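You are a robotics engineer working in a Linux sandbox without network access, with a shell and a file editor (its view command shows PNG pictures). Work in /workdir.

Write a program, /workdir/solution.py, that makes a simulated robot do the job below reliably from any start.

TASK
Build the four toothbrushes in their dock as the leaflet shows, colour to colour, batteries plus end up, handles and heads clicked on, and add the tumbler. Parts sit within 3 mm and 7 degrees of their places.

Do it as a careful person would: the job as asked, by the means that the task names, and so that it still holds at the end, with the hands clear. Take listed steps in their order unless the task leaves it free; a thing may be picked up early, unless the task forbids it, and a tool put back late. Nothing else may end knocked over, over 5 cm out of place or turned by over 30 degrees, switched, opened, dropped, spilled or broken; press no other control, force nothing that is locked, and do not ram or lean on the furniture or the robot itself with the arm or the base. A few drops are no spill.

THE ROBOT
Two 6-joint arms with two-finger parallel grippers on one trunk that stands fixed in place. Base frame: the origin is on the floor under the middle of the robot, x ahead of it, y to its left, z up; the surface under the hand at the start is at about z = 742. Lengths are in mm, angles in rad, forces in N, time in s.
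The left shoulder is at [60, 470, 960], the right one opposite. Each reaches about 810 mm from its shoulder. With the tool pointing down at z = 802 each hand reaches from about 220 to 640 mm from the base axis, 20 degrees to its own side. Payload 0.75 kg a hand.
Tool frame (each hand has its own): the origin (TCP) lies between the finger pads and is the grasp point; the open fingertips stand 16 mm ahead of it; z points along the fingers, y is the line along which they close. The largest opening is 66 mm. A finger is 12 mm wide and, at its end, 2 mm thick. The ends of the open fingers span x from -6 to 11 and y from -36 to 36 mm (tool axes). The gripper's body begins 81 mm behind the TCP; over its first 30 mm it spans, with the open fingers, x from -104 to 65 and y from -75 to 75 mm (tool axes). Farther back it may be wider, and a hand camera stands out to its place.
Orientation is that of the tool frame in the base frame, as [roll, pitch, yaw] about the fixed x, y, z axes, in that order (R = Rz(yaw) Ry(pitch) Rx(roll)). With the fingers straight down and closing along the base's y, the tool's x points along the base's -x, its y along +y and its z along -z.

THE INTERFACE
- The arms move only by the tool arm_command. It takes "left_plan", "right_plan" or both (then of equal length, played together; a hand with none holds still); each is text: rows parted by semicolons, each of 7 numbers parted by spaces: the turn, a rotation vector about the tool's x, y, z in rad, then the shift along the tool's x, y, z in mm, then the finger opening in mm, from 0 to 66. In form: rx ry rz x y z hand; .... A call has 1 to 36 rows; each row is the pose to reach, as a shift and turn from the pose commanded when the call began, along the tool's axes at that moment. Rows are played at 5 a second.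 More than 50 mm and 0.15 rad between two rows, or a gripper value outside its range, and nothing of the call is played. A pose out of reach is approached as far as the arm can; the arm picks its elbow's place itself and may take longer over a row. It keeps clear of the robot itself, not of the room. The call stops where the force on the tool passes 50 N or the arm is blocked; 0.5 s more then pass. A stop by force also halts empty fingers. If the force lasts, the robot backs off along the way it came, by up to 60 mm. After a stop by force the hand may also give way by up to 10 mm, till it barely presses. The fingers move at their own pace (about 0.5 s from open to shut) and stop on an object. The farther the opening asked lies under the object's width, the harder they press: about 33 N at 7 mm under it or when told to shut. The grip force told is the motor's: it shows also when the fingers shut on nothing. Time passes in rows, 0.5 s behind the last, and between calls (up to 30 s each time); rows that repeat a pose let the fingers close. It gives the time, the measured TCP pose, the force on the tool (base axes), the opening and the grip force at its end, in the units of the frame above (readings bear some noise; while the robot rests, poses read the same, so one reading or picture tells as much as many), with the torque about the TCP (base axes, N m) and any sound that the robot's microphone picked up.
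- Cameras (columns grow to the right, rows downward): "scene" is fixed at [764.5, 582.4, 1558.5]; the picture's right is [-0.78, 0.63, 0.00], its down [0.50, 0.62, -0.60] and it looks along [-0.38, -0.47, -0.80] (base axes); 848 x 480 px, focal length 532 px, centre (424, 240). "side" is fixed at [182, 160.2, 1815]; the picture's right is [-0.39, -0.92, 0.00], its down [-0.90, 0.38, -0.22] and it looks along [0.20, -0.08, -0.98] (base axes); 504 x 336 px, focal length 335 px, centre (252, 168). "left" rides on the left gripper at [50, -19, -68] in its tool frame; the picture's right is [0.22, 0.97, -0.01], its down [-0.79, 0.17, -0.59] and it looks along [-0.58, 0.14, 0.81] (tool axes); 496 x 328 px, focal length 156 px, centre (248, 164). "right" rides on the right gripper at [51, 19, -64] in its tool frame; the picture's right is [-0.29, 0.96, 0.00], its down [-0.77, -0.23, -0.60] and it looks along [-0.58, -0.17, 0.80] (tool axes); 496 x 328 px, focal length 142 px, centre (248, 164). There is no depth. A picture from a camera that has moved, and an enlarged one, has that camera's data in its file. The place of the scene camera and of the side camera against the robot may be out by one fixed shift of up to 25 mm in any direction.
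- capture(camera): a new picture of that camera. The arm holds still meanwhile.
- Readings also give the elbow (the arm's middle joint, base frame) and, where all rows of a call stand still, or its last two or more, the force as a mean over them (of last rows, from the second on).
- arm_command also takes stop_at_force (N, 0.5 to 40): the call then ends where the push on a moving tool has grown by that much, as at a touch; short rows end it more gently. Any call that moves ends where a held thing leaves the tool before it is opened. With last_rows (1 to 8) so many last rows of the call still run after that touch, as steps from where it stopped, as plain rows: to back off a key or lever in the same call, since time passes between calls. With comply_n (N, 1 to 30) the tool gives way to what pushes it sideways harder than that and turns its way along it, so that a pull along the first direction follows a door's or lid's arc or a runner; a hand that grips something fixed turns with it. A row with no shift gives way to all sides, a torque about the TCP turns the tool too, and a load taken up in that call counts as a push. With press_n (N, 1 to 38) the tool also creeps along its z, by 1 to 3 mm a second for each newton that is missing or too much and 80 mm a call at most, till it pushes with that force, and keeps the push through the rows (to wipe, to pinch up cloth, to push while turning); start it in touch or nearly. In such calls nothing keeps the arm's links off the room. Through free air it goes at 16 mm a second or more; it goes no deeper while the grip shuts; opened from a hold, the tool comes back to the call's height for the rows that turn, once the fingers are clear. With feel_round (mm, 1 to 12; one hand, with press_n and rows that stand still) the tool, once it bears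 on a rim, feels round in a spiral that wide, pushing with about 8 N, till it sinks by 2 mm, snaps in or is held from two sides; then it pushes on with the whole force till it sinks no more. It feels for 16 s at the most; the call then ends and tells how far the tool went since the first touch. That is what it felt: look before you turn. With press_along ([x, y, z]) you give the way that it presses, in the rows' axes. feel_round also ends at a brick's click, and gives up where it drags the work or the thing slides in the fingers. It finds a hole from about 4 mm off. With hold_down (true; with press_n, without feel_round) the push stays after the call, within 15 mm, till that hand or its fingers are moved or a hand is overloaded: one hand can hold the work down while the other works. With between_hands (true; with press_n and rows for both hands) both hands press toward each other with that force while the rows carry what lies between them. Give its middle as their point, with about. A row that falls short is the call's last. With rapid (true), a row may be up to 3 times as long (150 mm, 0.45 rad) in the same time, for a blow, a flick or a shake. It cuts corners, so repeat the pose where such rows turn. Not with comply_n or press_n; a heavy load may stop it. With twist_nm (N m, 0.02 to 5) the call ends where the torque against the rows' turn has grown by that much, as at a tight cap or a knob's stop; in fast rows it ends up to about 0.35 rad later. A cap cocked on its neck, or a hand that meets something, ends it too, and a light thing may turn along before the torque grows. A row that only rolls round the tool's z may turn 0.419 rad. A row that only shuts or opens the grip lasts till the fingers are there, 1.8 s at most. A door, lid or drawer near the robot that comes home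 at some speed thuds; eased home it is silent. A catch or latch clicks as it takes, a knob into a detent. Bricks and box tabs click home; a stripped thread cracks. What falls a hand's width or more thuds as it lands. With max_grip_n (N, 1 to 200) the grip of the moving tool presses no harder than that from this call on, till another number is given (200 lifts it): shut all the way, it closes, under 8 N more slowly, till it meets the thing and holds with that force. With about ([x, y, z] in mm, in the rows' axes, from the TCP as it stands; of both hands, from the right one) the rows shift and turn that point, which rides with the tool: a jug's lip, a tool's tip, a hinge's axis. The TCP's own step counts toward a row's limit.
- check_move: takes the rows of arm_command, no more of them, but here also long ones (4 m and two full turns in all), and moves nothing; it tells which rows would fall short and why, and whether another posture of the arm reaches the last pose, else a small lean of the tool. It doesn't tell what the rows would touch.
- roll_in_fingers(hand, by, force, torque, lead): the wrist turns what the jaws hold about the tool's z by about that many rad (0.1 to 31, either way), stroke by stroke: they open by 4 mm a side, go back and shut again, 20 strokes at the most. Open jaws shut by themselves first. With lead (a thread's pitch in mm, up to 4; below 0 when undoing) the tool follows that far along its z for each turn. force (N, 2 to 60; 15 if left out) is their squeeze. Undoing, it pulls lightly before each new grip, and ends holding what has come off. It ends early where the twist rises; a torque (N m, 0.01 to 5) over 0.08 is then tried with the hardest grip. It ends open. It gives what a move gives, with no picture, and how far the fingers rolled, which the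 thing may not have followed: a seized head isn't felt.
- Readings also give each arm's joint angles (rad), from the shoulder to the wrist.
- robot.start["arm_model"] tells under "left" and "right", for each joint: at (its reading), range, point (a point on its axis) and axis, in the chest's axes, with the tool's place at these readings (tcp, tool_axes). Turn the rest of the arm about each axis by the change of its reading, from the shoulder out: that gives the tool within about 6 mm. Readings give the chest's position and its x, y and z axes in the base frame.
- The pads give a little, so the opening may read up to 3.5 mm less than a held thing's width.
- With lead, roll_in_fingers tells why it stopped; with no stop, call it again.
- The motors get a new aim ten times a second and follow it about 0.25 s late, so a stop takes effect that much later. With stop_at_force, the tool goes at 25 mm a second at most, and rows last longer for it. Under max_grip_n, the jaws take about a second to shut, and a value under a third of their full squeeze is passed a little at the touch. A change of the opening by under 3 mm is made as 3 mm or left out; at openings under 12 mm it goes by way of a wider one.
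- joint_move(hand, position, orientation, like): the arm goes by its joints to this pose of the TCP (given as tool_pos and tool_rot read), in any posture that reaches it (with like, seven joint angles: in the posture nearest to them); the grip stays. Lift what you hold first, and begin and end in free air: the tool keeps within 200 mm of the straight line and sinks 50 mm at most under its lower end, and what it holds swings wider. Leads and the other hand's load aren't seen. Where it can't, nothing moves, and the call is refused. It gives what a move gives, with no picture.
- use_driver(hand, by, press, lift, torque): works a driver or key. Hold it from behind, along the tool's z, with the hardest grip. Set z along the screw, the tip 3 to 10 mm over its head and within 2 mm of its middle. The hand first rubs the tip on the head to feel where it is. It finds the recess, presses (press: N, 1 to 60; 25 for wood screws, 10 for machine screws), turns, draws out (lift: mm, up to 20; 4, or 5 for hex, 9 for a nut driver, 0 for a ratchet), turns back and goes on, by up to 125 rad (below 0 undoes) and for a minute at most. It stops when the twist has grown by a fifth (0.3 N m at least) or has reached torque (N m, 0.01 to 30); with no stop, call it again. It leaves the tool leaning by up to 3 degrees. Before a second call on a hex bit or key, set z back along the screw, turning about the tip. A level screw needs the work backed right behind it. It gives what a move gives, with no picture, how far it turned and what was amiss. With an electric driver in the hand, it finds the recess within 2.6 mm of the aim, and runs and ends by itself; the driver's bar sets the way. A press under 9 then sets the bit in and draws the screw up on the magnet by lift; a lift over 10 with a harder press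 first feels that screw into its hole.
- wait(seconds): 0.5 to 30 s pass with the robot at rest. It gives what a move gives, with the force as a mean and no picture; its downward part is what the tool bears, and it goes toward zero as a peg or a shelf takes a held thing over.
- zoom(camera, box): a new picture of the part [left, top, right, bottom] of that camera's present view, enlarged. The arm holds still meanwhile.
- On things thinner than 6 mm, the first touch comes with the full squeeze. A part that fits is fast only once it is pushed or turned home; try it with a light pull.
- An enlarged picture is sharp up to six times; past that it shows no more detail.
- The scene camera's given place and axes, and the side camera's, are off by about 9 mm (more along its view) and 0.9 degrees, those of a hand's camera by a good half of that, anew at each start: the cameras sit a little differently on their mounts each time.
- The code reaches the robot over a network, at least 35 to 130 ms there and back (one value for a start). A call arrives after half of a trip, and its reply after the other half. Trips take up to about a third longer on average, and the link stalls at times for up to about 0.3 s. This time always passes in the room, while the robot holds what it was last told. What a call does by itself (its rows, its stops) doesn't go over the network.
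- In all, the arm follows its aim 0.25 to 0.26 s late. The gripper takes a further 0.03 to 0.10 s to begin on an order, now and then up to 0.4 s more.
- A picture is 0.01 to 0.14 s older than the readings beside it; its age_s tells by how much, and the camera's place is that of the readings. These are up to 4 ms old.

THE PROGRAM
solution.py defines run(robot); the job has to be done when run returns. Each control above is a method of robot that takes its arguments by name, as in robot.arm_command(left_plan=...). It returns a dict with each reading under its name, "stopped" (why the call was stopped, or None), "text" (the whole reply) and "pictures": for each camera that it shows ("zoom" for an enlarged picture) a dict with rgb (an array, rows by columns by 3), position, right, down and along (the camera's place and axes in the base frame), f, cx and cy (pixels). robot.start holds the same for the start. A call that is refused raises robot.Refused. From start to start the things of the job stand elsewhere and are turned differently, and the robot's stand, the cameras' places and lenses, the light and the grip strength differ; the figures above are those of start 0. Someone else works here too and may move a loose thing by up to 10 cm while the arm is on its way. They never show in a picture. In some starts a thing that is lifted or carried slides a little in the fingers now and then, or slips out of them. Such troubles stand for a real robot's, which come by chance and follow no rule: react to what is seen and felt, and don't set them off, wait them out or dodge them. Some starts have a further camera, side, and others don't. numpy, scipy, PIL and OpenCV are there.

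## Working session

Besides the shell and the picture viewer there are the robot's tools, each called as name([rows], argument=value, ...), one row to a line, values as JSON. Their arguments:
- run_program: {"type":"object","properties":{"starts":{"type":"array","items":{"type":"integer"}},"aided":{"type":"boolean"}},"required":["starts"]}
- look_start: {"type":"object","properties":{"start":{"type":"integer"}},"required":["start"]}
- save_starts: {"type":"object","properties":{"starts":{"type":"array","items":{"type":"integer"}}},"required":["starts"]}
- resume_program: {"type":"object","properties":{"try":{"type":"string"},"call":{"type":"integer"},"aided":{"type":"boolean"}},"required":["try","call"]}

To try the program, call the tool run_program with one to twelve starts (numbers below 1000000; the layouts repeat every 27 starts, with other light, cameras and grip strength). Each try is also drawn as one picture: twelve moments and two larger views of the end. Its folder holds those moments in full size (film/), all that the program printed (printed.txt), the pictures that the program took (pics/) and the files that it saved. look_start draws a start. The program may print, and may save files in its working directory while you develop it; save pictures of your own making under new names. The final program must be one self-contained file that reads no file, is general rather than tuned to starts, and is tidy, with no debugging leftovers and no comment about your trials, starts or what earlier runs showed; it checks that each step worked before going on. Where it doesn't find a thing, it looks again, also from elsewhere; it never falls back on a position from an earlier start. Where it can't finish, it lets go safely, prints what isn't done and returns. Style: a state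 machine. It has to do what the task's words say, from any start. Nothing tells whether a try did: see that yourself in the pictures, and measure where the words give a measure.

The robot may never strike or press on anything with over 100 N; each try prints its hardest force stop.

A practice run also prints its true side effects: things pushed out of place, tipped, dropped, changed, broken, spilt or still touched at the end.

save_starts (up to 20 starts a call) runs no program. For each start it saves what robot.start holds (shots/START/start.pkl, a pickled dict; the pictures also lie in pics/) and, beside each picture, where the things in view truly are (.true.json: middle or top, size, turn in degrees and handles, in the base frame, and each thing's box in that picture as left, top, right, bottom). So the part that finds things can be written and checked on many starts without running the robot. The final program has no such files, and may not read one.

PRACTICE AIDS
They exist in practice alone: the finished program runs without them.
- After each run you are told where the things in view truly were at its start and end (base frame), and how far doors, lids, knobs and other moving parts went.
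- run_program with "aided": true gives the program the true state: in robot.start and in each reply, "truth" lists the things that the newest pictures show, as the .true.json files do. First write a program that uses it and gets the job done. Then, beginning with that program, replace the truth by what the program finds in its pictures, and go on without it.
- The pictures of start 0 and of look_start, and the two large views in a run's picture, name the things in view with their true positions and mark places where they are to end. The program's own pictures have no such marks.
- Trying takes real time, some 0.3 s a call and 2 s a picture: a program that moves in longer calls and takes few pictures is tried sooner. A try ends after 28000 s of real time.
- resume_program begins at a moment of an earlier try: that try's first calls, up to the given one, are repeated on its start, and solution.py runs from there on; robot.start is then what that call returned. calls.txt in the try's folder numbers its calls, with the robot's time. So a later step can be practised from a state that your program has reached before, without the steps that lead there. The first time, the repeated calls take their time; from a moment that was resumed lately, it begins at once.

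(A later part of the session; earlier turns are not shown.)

View /workdir/v/a.png

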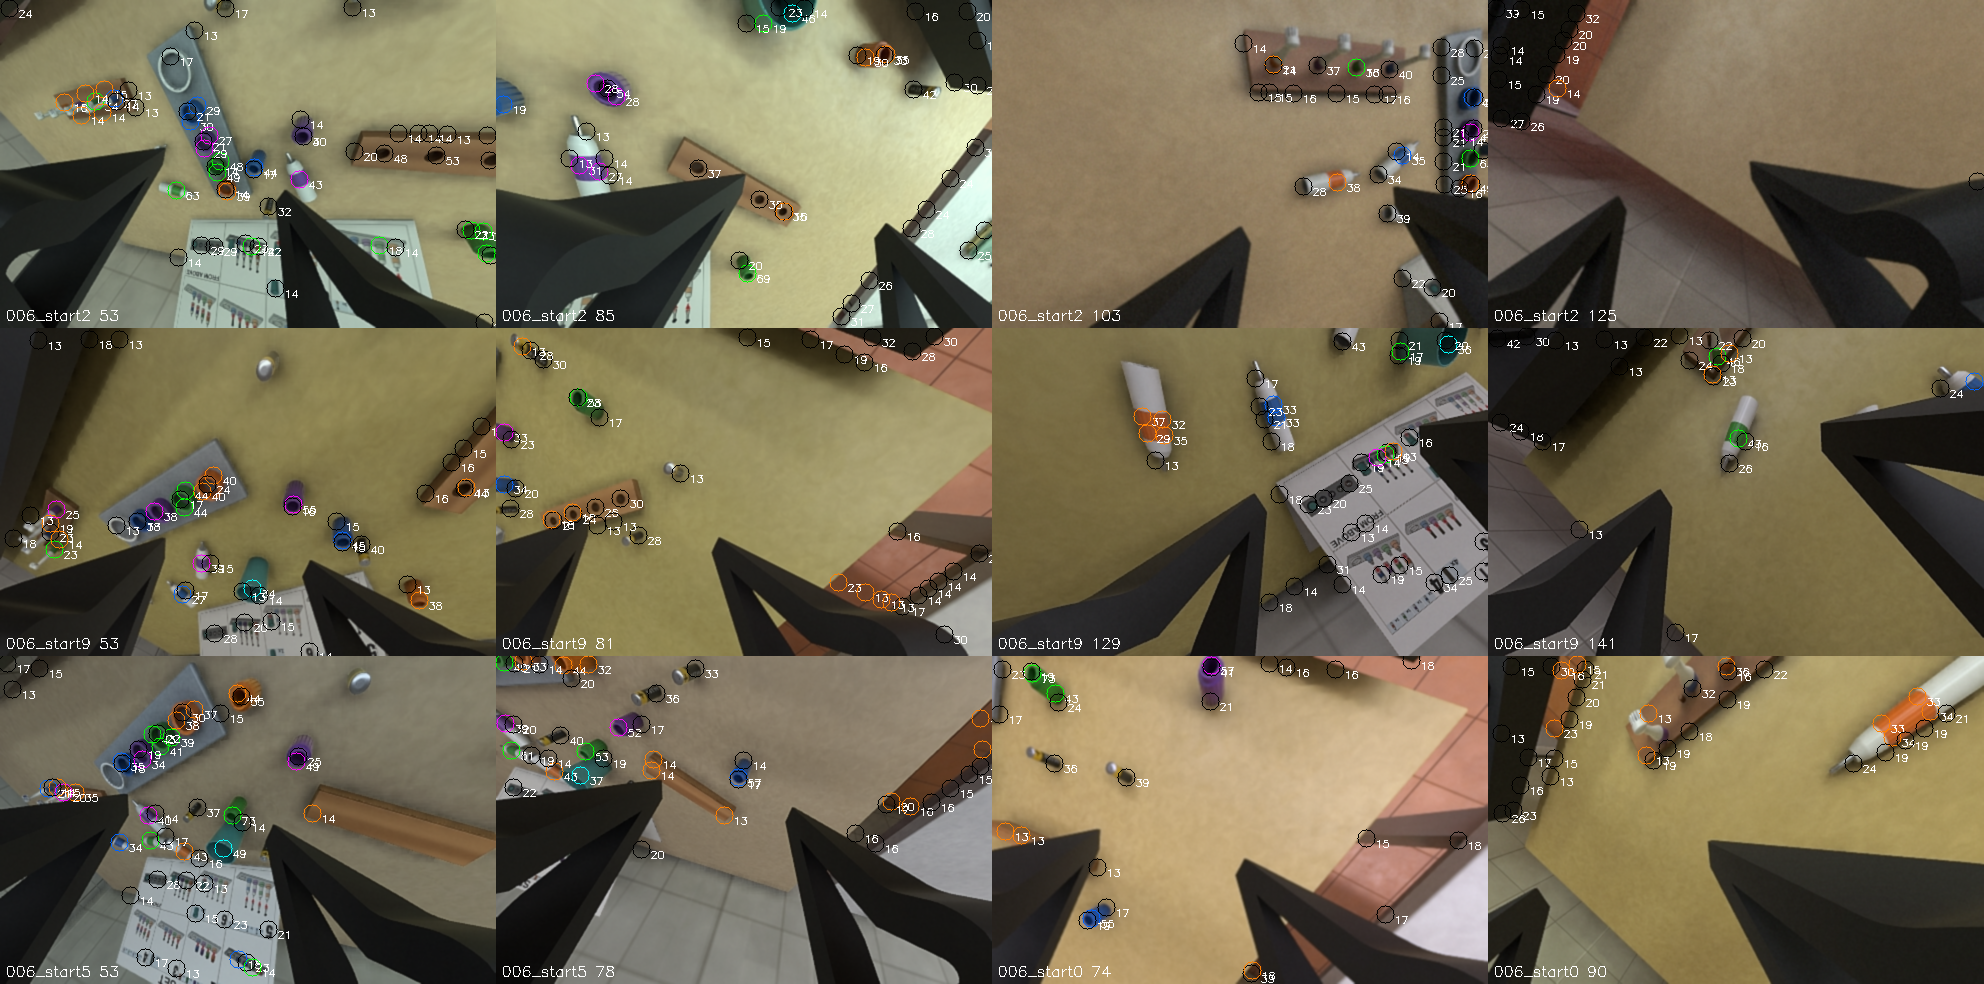

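```bash
cd /workdir && ls -la . src dev && wc -l src/*.py dev/exp3.py dev/exp5.py && cat src/a_kin.py src/b_vision.py
```

```text
.:
total 116
drwxr-xr-x  9 agent agent  4096 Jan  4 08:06 .
drwxr-xr-x 22 root  root   4096 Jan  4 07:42 ..
drwxr-xr-x  2 agent agent  4096 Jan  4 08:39 dev
drwxr-xr-x  2 agent agent  4096 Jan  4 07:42 pics
drwxr-xr-x 20 agent agent  4096 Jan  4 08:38 runs
drwxr-xr-x 16 agent agent  4096 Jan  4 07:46 shots
-rw-r--r--  1 agent agent 71012 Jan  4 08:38 solution.py
drwxr-xr-x  2 agent agent  4096 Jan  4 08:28 src
drwxr-xr-x  3 agent agent  4096 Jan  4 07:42 start0
-rw-r--r--  1 agent agent   233 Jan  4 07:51 tr.py
drwxr-xr-x  2 agent agent  4096 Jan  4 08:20 v

dev:
total 616
drwxr-xr-x 2 agent agent   4096 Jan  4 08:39 .
drwxr-xr-x 9 agent agent   4096 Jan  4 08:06 ..
-rw-r--r-- 1 agent agent   1055 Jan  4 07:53 an1.py
-rw-r--r-- 1 agent agent   1213 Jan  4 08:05 an10.py
-rw-r--r-- 1 agent agent   2652 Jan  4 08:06 an11.py
-rw-r--r-- 1 agent agent   2331 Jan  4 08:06 an12.py
-rw-r--r-- 1 agent agent   2390 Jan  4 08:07 an13.py
-rw-r--r-- 1 agent agent   1387 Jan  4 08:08 an14.py
-rw-r--r-- 1 agent agent   1536 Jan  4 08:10 an15.py
-rw-r--r-- 1 agent agent   1023 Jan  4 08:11 an16.py
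-rw-r--r-- 1 agent agent    606 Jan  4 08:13 an17.py
-rw-r--r-- 1 agent agent   1127 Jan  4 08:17 an18.py
-rw-r--r-- 1 agent agent    969 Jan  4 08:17 an19.py
-rw-r--r-- 1 agent agent   1299 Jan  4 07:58 an2.py
-rw-r--r-- 1 agent agent    826 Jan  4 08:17 an20.py
-rw-r--r-- 1 agent agent    349 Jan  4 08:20 an21.py
-rw-r--r-- 1 agent agent    540 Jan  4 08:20 an22.py
-rw-r--r-- 1 agent agent    864 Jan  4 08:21 an23.py
-rw-r--r-- 1 agent agent    584 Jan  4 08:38 an24.py
-rw-r--r-- 1 agent agent    425 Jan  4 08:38 an25.py
-rw-r--r-- 1 agent agent    976 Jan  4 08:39 an26.py
-rw-r--r-- 1 agent agent   1451 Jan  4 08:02 an3.py
-rw-r--r-- 1 agent agent    916 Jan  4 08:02 an4.py
-rw-r--r-- 1 agent agent    435 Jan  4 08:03 an5.py
-rw-r--r-- 1 agent agent    988 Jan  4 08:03 an6.py
-rw-r--r-- 1 agent agent   2629 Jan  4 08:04 an7.py
-rw-r--r-- 1 agent agent   1749 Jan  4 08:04 an8.py
-rw-r--r-- 1 agent agent    882 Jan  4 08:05 an9.py
-rw-r--r-- 1 agent agent   2265 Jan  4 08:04 ba.py
-rw-r--r-- 1 agent agent    574 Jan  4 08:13 build.py
-rw-r--r-- 1 agent agent   1388 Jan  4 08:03 common.py
-rw-r--r-- 1 agent agent   3297 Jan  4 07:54 exp1.py
-rw-r--r-- 1 agent agent   3078 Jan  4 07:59 exp2.py
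-rw-r--r-- 1 agent agent   1705 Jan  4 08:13 exp3.py
-rw-r--r-- 1 agent agent    621 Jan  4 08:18 exp4.py
-rw-r--r-- 1 agent agent   6124 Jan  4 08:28 exp5.py
-rw-r--r-- 1 agent agent    666 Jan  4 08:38 exp6.py
-rw-r--r-- 1 agent agent   1658 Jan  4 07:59 exp_base.py
-rw-r--r-- 1 agent agent    730 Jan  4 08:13 hooks.py
-rw-r--r-- 1 agent agent 435654 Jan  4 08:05 kin.pkl
-rw-r--r-- 1 agent agent    901 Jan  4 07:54 logger.py
-rw-r--r-- 1 agent agent   8912 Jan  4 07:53 o.npy
-rw-r--r-- 1 agent agent   1604 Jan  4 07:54 plot.py
-rw-r--r-- 1 agent agent    542 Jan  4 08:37 show.py
-rw-r--r-- 1 agent agent   1121 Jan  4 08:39 state.py

src:
total 88
drwxr-xr-x 2 agent agent  4096 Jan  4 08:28 .
drwxr-xr-x 9 agent agent  4096 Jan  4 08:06 ..
-rw-r--r-- 1 agent agent  5914 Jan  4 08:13 a_kin.py
-rw-r--r-- 1 agent agent 17617 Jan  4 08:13 b_vision.py
-rw-r--r-- 1 agent agent  6349 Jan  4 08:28 c_parts.py
-rw-r--r-- 1 agent agent  8136 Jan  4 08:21 d_arm.py
-rw-r--r-- 1 agent agent 10297 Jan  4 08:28 e_room.py
-rw-r--r-- 1 agent agent 14576 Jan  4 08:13 f_find.py
-rw-r--r-- 1 agent agent  5995 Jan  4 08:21 g_plan.py
  156 src/a_kin.py
  351 src/b_vision.py
  127 src/c_parts.py
  161 src/d_arm.py
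  199 src/e_room.py
  277 src/f_find.py
  117 src/g_plan.py
   25 dev/exp3.py
   75 dev/exp5.py
 1488 total
import math
import re

import cv2
import numpy as np
from scipy import ndimage
from scipy.optimize import least_squares
from scipy.spatial import ConvexHull
from scipy.spatial.transform import Rotation

# ----------------------------------------------------------------------------
# Geometry and arm kinematics (mm, rad; poses are 4 x 4 matrices)
# ----------------------------------------------------------------------------

UP = np.array([0.0, 0.0, 1.0])
JOINTS = [0, 1, 3, 4, 5, 6]  # the third of the seven readings is no joint


def unit(v):
    v = np.asarray(v, float)
    return v / np.maximum(np.linalg.norm(v, axis=-1, keepdims=True), 1e-12)


def wrap(angle):
    return (angle + np.pi) % (2 * np.pi) - np.pi


def exp_rot(v):
    return Rotation.from_rotvec(np.array(v, float)).as_matrix()


def log_rot(R):
    return Rotation.from_matrix(np.array(R)).as_rotvec()


def axis_rot(axis, angle):
    """Rotations about a coordinate axis (0, 1, 2), for an array of angles."""
    angle = np.asarray(angle, float)
    i, j = (axis + 1) % 3, (axis + 2) % 3
    R = np.zeros(angle.shape + (3, 3))
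    R[..., axis, axis] = 1.0
    R[..., i, i] = R[..., j, j] = np.cos(angle)
    R[..., j, i] = np.sin(angle)
    R[..., i, j] = -R[..., j, i]
    return R


def pose(R=np.eye(3), p=np.zeros(3)):
    R, p = np.asarray(R, float), np.asarray(p, float)
    T = np.zeros(np.broadcast_shapes(R.shape[:-2], p.shape[:-1]) + (4, 4))
    T[..., :3, :3], T[..., :3, 3], T[..., 3, 3] = R, p, 1.0
    return T


def inverse(T):
    Rt = np.swapaxes(T[..., :3, :3], -1, -2)
    return pose(Rt, -(Rt @ T[..., :3, 3:])[..., 0])


def apply(T, points):
    return np.asarray(points, float) @ np.swapaxes(T[..., :3, :3], -1, -2) + (
        T[..., None, :3, 3] if T.ndim > 2 else T[:3, 3])


def shifted(T, by):
    """The pose moved by a vector of the base frame."""
    return pose(T[..., :3, :3], T[..., :3, 3] + by)


def twist(v):
    """The pose given by a shift and a rotation vector."""
    return pose(exp_rot(v[3:]), v[:3])


def twist_between(A, B):
    D = inverse(A) @ B
    return np.concatenate([D[..., :3, 3], log_rot(D[..., :3, :3])], -1)


def between(A, B, t):
    turn = log_rot(A[:3, :3].T @ B[:3, :3])
    return pose(A[:3, :3] @ exp_rot(turn * t), A[:3, 3] + t * (B[:3, 3] - A[:3, 3]))


def gap_between(A, B):
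    """Distance and angle between two poses."""
    return (float(np.linalg.norm(A[:3, 3] - B[:3, 3])),
            float(np.linalg.norm(log_rot(A[:3, :3].T @ B[:3, :3]))))


class Kinematics:
    """Waist, shoulder, elbow and a ball wrist, measured from the robot's arm model."""

    def __init__(self, model, chest):
        points = np.array(model["point"])[JOINTS]
        at = np.array(model["at"])[JOINTS]
        self.low, self.high = np.array(model["range"])[JOINTS].T
        self.sign = float(np.sign(model["axis"][0][2]))
        self.shoulder = points[1] + np.round(chest)
        upper = points[2] - points[1]
        self.upper = float(np.linalg.norm(upper))
        self.crank = math.acos(upper[2] / self.upper) * np.sign(
            upper[:2] @ [math.cos(at[0]), self.sign * math.sin(at[0])]) - at[1]
        self.fore = float(np.linalg.norm(points[4] - points[2]))
        self.hand = float(np.linalg.norm(np.array(model["tcp"]) - points[4]))

    def frames(self, q):
        """Tool pose, joint axes and a point on each axis."""
        q, s = np.asarray(q, float), self.sign
        waist = axis_rot(2, s * q[..., 0])
        upper = waist @ axis_rot(1, q[..., 1] + self.crank)
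        fore = waist @ axis_rot(1, q[..., 1] + q[..., 2])
        rolled = fore @ axis_rot(2, s * q[..., 3])
        tool = rolled @ axis_rot(1, q[..., 4]) @ axis_rot(2, s * q[..., 5])
        elbow = self.shoulder + self.upper * upper[..., 2]
        wrist = elbow + self.fore * fore[..., 2]
        shoulder = np.broadcast_to(self.shoulder, elbow.shape)
        axes = np.stack([s * waist[..., 2], waist[..., 1], waist[..., 1], s * fore[..., 2],
                         rolled[..., 1], s * tool[..., 2]], -2)
        points = np.stack([shoulder, shoulder, elbow, wrist, wrist, wrist], -2)
        return pose(tool, wrist + self.hand * tool[..., 2]), axes, points

    def forward(self, q):
        return self.frames(q)[0]

    def jacobian(self, q):
        """Rows: shift of the TCP, then turn, both in base axes."""
        T, axes, points = self.frames(q)
        return np.vstack([np.cross(axes, T[:3, 3] - points).T, axes.T])

    def solve(self, T, flipped=False):
        """Joint angles for tool poses; NaN where the wrist is out of reach."""
        s = self.sign
        w = T[..., :3, 3] - self.hand * T[..., :3, 2] - self.shoulder
        heading = np.arctan2(w[..., 1], w[..., 0])
        bend = ((w ** 2).sum(-1) - self.upper ** 2 - self.fore ** 2) / (2 * self.upper * self.fore)
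        elbow = np.arccos(np.where(np.abs(bend) <= 1, bend, np.nan))
        shoulder = np.arctan2(np.hypot(w[..., 0], w[..., 1]), w[..., 2]) - np.arctan2(
            self.fore * np.sin(elbow), self.upper + self.fore * np.cos(elbow))
        fore = axis_rot(2, heading) @ axis_rot(1, shoulder + elbow)
        W = np.swapaxes(fore, -1, -2) @ T[..., :3, :3]
        f = -1.0 if flipped else 1.0
        return np.stack([s * heading, shoulder - self.crank, elbow + self.crank,
                         s * np.arctan2(f * W[..., 1, 2], f * W[..., 0, 2]),
                         f * np.arccos(np.clip(W[..., 2, 2], -1, 1)),
                         s * np.arctan2(f * W[..., 2, 1], -f * W[..., 2, 0])], -1)

    def slack(self, q):
        """How far the joints are from their limits (negative if out of range or reach)."""
        return np.nan_to_num(np.minimum(q - self.low, self.high - q), nan=-1.0).min(-1)


def read_pose(reply, side):
    return pose(Rotation.from_euler("xyz", reply[side + "_tool_rot"]).as_matrix(),
                reply[side + "_tool_pos"])
def trace(*a): pass  # DEV
from a_kin import *  # DEV


# ----------------------------------------------------------------------------
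# Pictures, solids and fitting solids to the edges in pictures
# ----------------------------------------------------------------------------

ORANGE, GREEN, PURPLE, BLUE, TEAL, YELLOW, WHITE, BLACK, GREY, UNKNOWN, OWN = range(11)
COLOUR_NAMES = ("orange", "green", "purple", "blue")
HUES = np.radians([-42.0, -135.0, 61.0, 128.0, 180.0, -74.0])  # in the (ln R/G, ln B/G) plane


def colour_features(rgb):
    """ln R/G, ln B/G and ln of the brightness."""
    ln = np.log(rgb + 10.0)
    return ln[..., 0] - ln[..., 1], ln[..., 2] - ln[..., 1], ln.mean(-1)


def affinity(rgb, material):
    """The higher, the more a colour is like the material."""
    a, b, light = colour_features(rgb)
    hue = HUES[np.minimum(material, YELLOW)]
    c, s = np.cos(hue), np.sin(hue)
    tinted = a * c + b * s - 0.8 * np.abs(b * c - a * s)
    plain = 0.7 * light * ((material == WHITE) * 1.0 - (material == BLACK)) - np.hypot(a, b)
    return np.where(material <= YELLOW, tinted, np.where(material == UNKNOWN, 0.0, plain))


def white_balance(picture):
    """Channel gains that make the palest pixels of a picture neutral."""
    rgb = np.asarray(picture["rgb"], float).reshape(-1, 3)
    white = rgb[rgb.min(1) >= np.percentile(rgb.min(1), 99)].mean(0) + 1.0
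    return np.clip(white[1] / white, 0.8, 1.25)


def camera_pose(picture):
    u, _, vt = np.linalg.svd(np.c_[picture["right"], picture["down"], picture["along"]])
    return pose(u @ vt, picture["position"])


class View:
    """A picture, the pose of its camera and the pixels that the fingers leave free."""

    def __init__(self, picture, T=None, balance=(1.0, 1.0, 1.0)):
        self.rgb = cv2.GaussianBlur(np.asarray(picture["rgb"], np.float32), (0, 0), 0.7)
        self.rgb *= np.asarray(balance, np.float32)
        self.f = float(picture["f"])
        self.centre = np.array([picture["cx"], picture["cy"]]) - 0.5
        self.T = camera_pose(picture) if T is None else T
        self.free = np.zeros(self.rgb.shape[:2], np.uint8)
        self.free[3:-3, 3:-3] = 1

    @property
    def eye(self):
        return self.T[:3, 3]

    def depth(self, points):
        return (np.asarray(points) - self.eye) @ self.T[:3, 2]

    def project(self, points):
        c = (np.asarray(points) - self.eye) @ self.T[:3, :3]
        return self.centre + self.f * c[..., :2] / np.maximum(c[..., 2:], 1e-3)

    def rays(self, pixels):
        xy = (np.asarray(pixels, float) - self.centre) / self.f
        return unit(np.concatenate([xy, np.ones_like(xy[..., :1])], -1) @ self.T[:3, :3].T)

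    def at_height(self, pixels, z):
        d = self.rays(pixels)
        return self.eye + d * ((z - self.eye[2]) / np.minimum(d[..., 2], -1e-3))[..., None]

    def colours(self, pixels):
        """Colours at pixels given as an array of rows by columns by 2."""
        return cv2.remap(self.rgb, np.asarray(pixels, np.float32), None, cv2.INTER_LINEAR,
                         borderMode=cv2.BORDER_REPLICATE)

    def shows(self, pixels):
        rows, columns = self.free.shape
        u = np.clip(np.round(pixels[..., 0]), 0, columns - 1).astype(int)
        v = np.clip(np.round(pixels[..., 1]), 0, rows - 1).astype(int)
        return self.free[v, u] > 0

    def hide(self, points, margin):
        """Mark the convex hull of some points as not to be used."""
        points = points[self.depth(points) > 2.0]
        if len(points) > 2:
            hull = cv2.convexHull(np.clip(self.project(points), -2e4, 2e4).round().astype(np.int32))
            cv2.fillConvexPoly(self.free, hull, 0)
            cv2.polylines(self.free, [hull], True, 0, max(1, int(2 * margin)))


class Lathe:
    """A solid of revolution about z.

    Each row is a corner of the profile: radius, height, whether it shows as a line,
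    and the material and shade of the face that leads on to the next corner.
    """

    def __init__(self, rows, scale):
        rows = np.array(rows, float)
        self.r, self.z = rows[:, 0] * scale, rows[:, 1] * scale
        self.sharp = rows[:, 2] > 0
        self.material, self.shade = rows[:-1, 3].astype(int), rows[:-1, 4]
        self.dr, self.dz = np.diff(self.r), np.diff(self.z)
        self.length = np.hypot(self.dr, self.dz)
        self.nr, self.nz = self.dz / self.length, -self.dr / self.length
        self.offset = self.nr * self.r[:-1] + self.nz * self.z[:-1]
        self.middle = np.array([0, 0, (self.z.min() + self.z.max()) / 2])
        self.reach = float(np.hypot(self.r, self.z - self.middle[2]).max())

    def hit(self, eye, rays):
        """Distance along each ray to the solid, and the face met."""
        d = rays[:, None, :]
        k0, k1, n2 = self.offset - self.nz * eye[2], -self.nz * d[..., 2], self.nr ** 2
        flat = d[..., 0] ** 2 + d[..., 1] ** 2
        cross, out = eye[0] * d[..., 0] + eye[1] * d[..., 1], eye[0] ** 2 + eye[1] ** 2
        a, b, c = n2 * flat - k1 ** 2, n2 * cross - k0 * k1, n2 * out - k0 ** 2
        root = np.sqrt(np.maximum(b * b - a * c, 0))
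        t = np.stack([-b - root, -b + root]) / np.where(np.abs(a) < 1e-12, 1e-12, a)
        r = np.sqrt(np.maximum(out + t * (2 * cross + t * flat), 0)) - self.r[:-1]
        z = eye[2] + t * d[..., 2] - self.z[:-1]
        along = (r * self.dr + z * self.dz) / self.length ** 2
        on = (np.abs(r * self.nr + z * self.nz) < 1e-3) & (along >= 0) & (along <= 1) & (t > 1)
        t = np.where(on, t, np.inf).min(0)
        return t.min(1), t.argmin(1)

    def outline(self, eye, step):
        """Points on the lines that the solid shows from there, their directions and labels."""
        points, tangents, labels = [], [], []
        out, bearing = math.hypot(eye[0], eye[1]), math.atan2(eye[1], eye[0])
        for i in np.flatnonzero(self.r > 0.5):
            angle = np.linspace(0, 2 * np.pi, int(np.clip(6.3 * self.r[i] / step, 10, 48)), False)
            if not self.sharp[i]:
                faces = [max(i - 1, 0), min(i, len(self.dr) - 1)]
                facing = (self.nr[faces, None] * out * np.cos(angle - bearing)
                          + (self.nz[faces] * eye[2] - self.offset[faces])[:, None])
                angle = angle[facing[0] * facing[1] < 0]
            c, s = np.cos(angle), np.sin(angle)
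            points.append(np.c_[self.r[i] * c, self.r[i] * s, np.full_like(c, self.z[i])])
            tangents.append(np.c_[-s, c, 0 * c])
            labels.append(np.full_like(c, i))
        for i in np.flatnonzero(self.length > step):
            grazing = (self.offset[i] - self.nz[i] * eye[2]) / (self.nr[i] * out + 1e-9)
            if abs(grazing) < 1 and self.nr[i] > 0:
                count = int(min(self.length[i] / step, 14))
                u = (np.arange(count) + 0.5) / count
                r, z = self.r[i] + u * self.dr[i], self.z[i] + u * self.dz[i]
                for angle in (bearing - math.acos(grazing), bearing + math.acos(grazing)):
                    c, s = math.cos(angle), math.sin(angle)
                    points.append(np.c_[r * c, r * s, z])
                    tangents.append(np.tile(unit([self.dr[i] * c, self.dr[i] * s, self.dz[i]]),
                                            (count, 1)))
                    labels.append(i + u)
        return np.vstack(points), np.vstack(tangents), np.concatenate(labels)


class Convex:
    """The convex hull of some corners; only its edges above a given z are used as lines."""

    def __init__(self, corners, material, lowest):
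        hull = ConvexHull(corners)
        self.planes = hull.equations
        self.material = np.full(len(self.planes), material)
        self.shade = np.zeros(len(self.planes))
        self.middle = corners.mean(0)
        self.reach = float(np.linalg.norm(corners - self.middle, axis=1).max())
        self.lines = []
        for i, neighbours in enumerate(hull.neighbors):
            for k, j in enumerate(neighbours):
                ends = corners[np.delete(hull.simplices[i], k)]
                if i < j and ends[:, 2].mean() > lowest:
                    self.lines.append((i, j, *ends))

    def hit(self, eye, rays):
        closing = rays @ self.planes[:, :3].T + 1e-12
        t = -(self.planes @ np.r_[eye, 1]) / closing
        enter = np.where(closing < 0, t, -np.inf)
        near, far = enter.max(1), np.where(closing > 0, t, np.inf).min(1)
        return np.where((near < far) & (near > 1), near, np.inf), enter.argmax(1)

    def outline(self, eye, step):
        facing = self.planes @ np.r_[eye, 1]
        points, tangents = [np.zeros((0, 3))], [np.zeros((0, 3))]
        for i, j, a, b in self.lines:
            count = int(min(np.linalg.norm(b - a) / step, 30))
            if facing[i] * facing[j] < 0 and count:
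                points.append(a + np.outer((np.arange(count) + 0.5) / count, b - a))
                tangents.append(np.tile(unit(b - a), (count, 1)))
        points = np.vstack(points)
        return points, np.vstack(tangents), np.zeros(len(points))


def placed(model, T):
    """A model is a list of (solid, pose, own colour); this gives it at another pose."""
    return [(solid, T @ L, colour) for solid, L, colour in model]


def cast(eye, rays, model):
    """Distance, material, shade and index of the first solid along each ray."""
    distance, material = np.full(len(rays), np.inf), np.full(len(rays), UNKNOWN)
    shade, index = np.zeros(len(rays)), np.full(len(rays), -1)
    for k, (solid, T, colour) in enumerate(model):
        local_eye, local = (eye - T[:3, 3]) @ T[:3, :3], rays @ T[:3, :3]
        to_middle = solid.middle - local_eye
        near = np.flatnonzero(to_middle @ to_middle - (local @ to_middle) ** 2 < solid.reach ** 2)
        if len(near):
            t, face = solid.hit(local_eye, local[near])
            first = t < distance[near]
            near, face = near[first], face[first]
            distance[near], shade[near], index[near] = t[first], solid.shade[face], k
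            material[near] = np.where(solid.material[face] == OWN, colour, solid.material[face])
    return distance, material, shade, index


class Edges:
    """The edge points of a model that one view can see, with what lies on either side."""

    def __init__(self, view, model, T, others=(), spacing=4.0):
        self.view = view
        solids = placed(model, T)
        found = []
        for k, (solid, S, _) in enumerate(solids):
            eye = (view.eye - S[:3, 3]) @ S[:3, :3]
            step = spacing * max(view.depth(apply(S, solid.middle)), 30.0) / view.f
            points, tangents, labels = solid.outline(eye, step)
            found.append(np.c_[apply(S, points), tangents @ S[:3, :3].T, labels, 0 * labels + k])
        found = np.vstack(found)
        found = found[(view.depth(found[:, :3]) > 10) & view.shows(view.project(found[:, :3]))]
        points, owner = found[:, :3], found[:, 7].astype(int)
        pixels = view.project(points)
        normal = unit(view.project(points + 0.01 * found[:, 3:6]) - pixels) @ [[0, 1], [-1, 0]]
        probes = pixels + np.array([-2.2, -0.3, 0.3, 2.2])[:, None, None] * normal
        distance, material, shade, index = (a.reshape(4, -1) for a in cast(
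            view.eye, view.rays(probes.reshape(-1, 2)), solids + list(others)))
        own = np.linalg.norm(points - view.eye, axis=1)
        slack = 1.0 + own / view.f
        seen = distance[1:3].max(0) > own - slack
        seen &= ~((distance < own - 4 * slack) & (index != owner)).any(0)
        steady = (material[0] == material[1]) & (material[2] == material[3])
        crease = (shade[1] != shade[2]) & (shade[0] == shade[1]) & (shade[2] == shade[3])
        keep = seen & steady & ((material[1] != material[2]) | crease)
        self.points = apply(inverse(T), points[keep])
        self.normal, self.owner, self.label = normal[keep], owner[keep], found[keep, 6]
        self.before, self.after = material[1, keep, None], material[2, keep, None]
        self.brighter = np.sign(shade[2] - shade[1])[keep, None] * (self.before == self.after)

    def quality(self, before, after):
        """How well the colours on both sides suit each edge, from 0 to 1."""
        gain = (affinity(before, self.before) - affinity(after, self.before)
                + affinity(after, self.after) - affinity(before, self.after)
                + self.brighter * np.log((after.sum(-1) + 30) / (before.sum(-1) + 30)))
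        step = np.linalg.norm(after - before, axis=-1)
        gain = np.maximum(gain + 0.02, 0)
        return step / (step + 14.0) * gain / (gain + 0.12)

    def best_shift(self, T, reach):
        """The shift in the picture, up to `reach` pixels, that suits the edges best, and how well."""
        pixels = self.view.project(apply(T, self.points))[:, None]
        shift, step = np.zeros(2), max(reach / 7.0, 1.5)
        for count in (int(math.ceil(reach / step)), 2):
            span = np.arange(-count, count + 1) * step
            grid = shift + np.stack(np.meshgrid(span, span), -1).reshape(-1, 2)
            across = self.normal[:, None] * (1.5 + 0.6 * step)
            score = self.quality(self.view.colours(pixels + grid - across),
                                 self.view.colours(pixels + grid + across))
            score = np.where(self.view.shows(pixels + grid), score, 0.2).mean(0)
            shift = grid[np.argmax(score * (1 - 0.1 * (grid ** 2).sum(1) / reach ** 2))]
            step /= 2.5
        return shift, float(score.max())

    def match(self, T, reach, shift=0.0):
        """For each edge point the pixel of the picture's edge across it, and its quality."""
        pixels = self.view.project(apply(T, self.points)) + shift
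        t = np.arange(-2 * int(reach) - 6, 2 * int(reach) + 7) * 0.5
        line = pixels[:, None] + t[None, :, None] * self.normal[:, None]
        beside = (self.normal @ [[0, 1], [-1, 0]])[:, None]
        rgb = sum(self.view.colours(line + k * beside) for k in (-1, 0, 1)) / 3
        slope = np.linalg.norm(rgb[:, 6:-2] - rgb[:, 2:-6], axis=-1)
        quality = self.quality(rgb[:, :-8], rgb[:, 8:]) * slope / (slope + 4.0)
        quality *= self.view.shows(line[:, 4:-4])
        peak = (slope[:, 1:-1] >= slope[:, :-2]) & (slope[:, 1:-1] > slope[:, 2:])
        quality, t = quality[:, 1:-1] * peak, t[5:-5]
        best = np.argmax(quality * np.exp(-0.7 * (t / reach) ** 2), 1)
        rows = np.arange(len(best))
        left, top, right = (slope[rows, best + k] for k in range(3))
        fine = np.clip(0.25 * (right - left) / np.maximum(2 * top - left - right, 1e-6), -0.3, 0.3)
        return pixels + (t[best] + fine)[:, None] * self.normal, quality[rows, best]

    def residuals(self, T, targets):
        """Pixels from the model's edges to the targets, and their change with a twist of T."""
        view = self.view
        M = inverse(view.T) @ T
        c = apply(M, self.points)
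        xy = c[:, :2] / c[:, 2:]
        across = (np.c_[self.normal, -(self.normal * xy).sum(1)] * view.f / c[:, 2:]) @ M[:3, :3]
        return (((targets - view.centre - view.f * xy) * self.normal).sum(1),
                np.c_[across, np.cross(self.points, across)])


def spread(shift, turn, axes=np.eye(3), about=np.zeros(3)):
    """Information matrix of a pose that is known to so many mm and degrees.

    The figures hold along and about the given axes, at a point of the model.
    """
    sigma = np.r_[np.broadcast_to(shift, 3), np.radians(np.broadcast_to(turn, 3))]
    A = np.zeros((6, 6))
    A[:3, :3] = A[3:, 3:] = axes.T
    A[:3, 3:] = axes.T @ np.cross(about, np.eye(3))
    A /= sigma[:, None]
    return A.T @ A


class Fit:
    """The pose of a model, fitted to its edges in one or more views.

    `share` tells which part of the expected edges was found where the model puts them.
    """

    def __init__(self, views, model, guess, prior, others=(), search=6.0):
        self.T, self.information, self.share, self.count = guess, prior, 0.0, 0
        self.guess, self.prior = guess, prior
        self.edges, self.matches = [], []
        for stage, (reach, width) in enumerate(((7, 3.0), (5, 1.5), (3, 0.8), (2, 0.5), (2, 0.5))):
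            if stage in (0, 2):
                edges = [Edges(v, model, self.T, others, 4.0 if stage else 7.0) for v in views]
                self.edges = [e for e in edges if len(e.points) >= 6]
                if not self.edges:
                    return
            self.matches = []
            for e in self.edges:
                span = search * e.view.f / np.median(e.view.depth(apply(self.T, e.points)))
                shift = e.best_shift(self.T, span)[0] if stage == 0 and span > 3 else 0.0
                self.matches.append(e.match(self.T, reach, shift))
            for w in (30.0, 8.0, width, width) if stage == 0 else (2 * width, width, width):
                self.improve(w)
        good = np.concatenate(self.inliers())
        self.share, self.count = float(good.mean()), int(good.sum())

    def inliers(self):
        return [(np.abs(e.residuals(self.T, targets)[0]) < 1.2) & (quality > 0.1)
                for e, (targets, quality) in zip(self.edges, self.matches)]

    def improve(self, width):
        H, g = self.prior.copy(), self.prior @ twist_between(self.T, self.guess)
        for e, (targets, quality) in zip(self.edges, self.matches):
            r, J = e.residuals(self.T, targets)
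            w = quality / (1 + (r / width) ** 2 / 2) ** 2 / min(width + 0.3, 2.5) ** 2
            H += J.T @ (w[:, None] * J)
            g += J.T @ (w * r)
        step = np.linalg.solve(H, g)
        self.T, self.information = self.T @ twist(step), H
```

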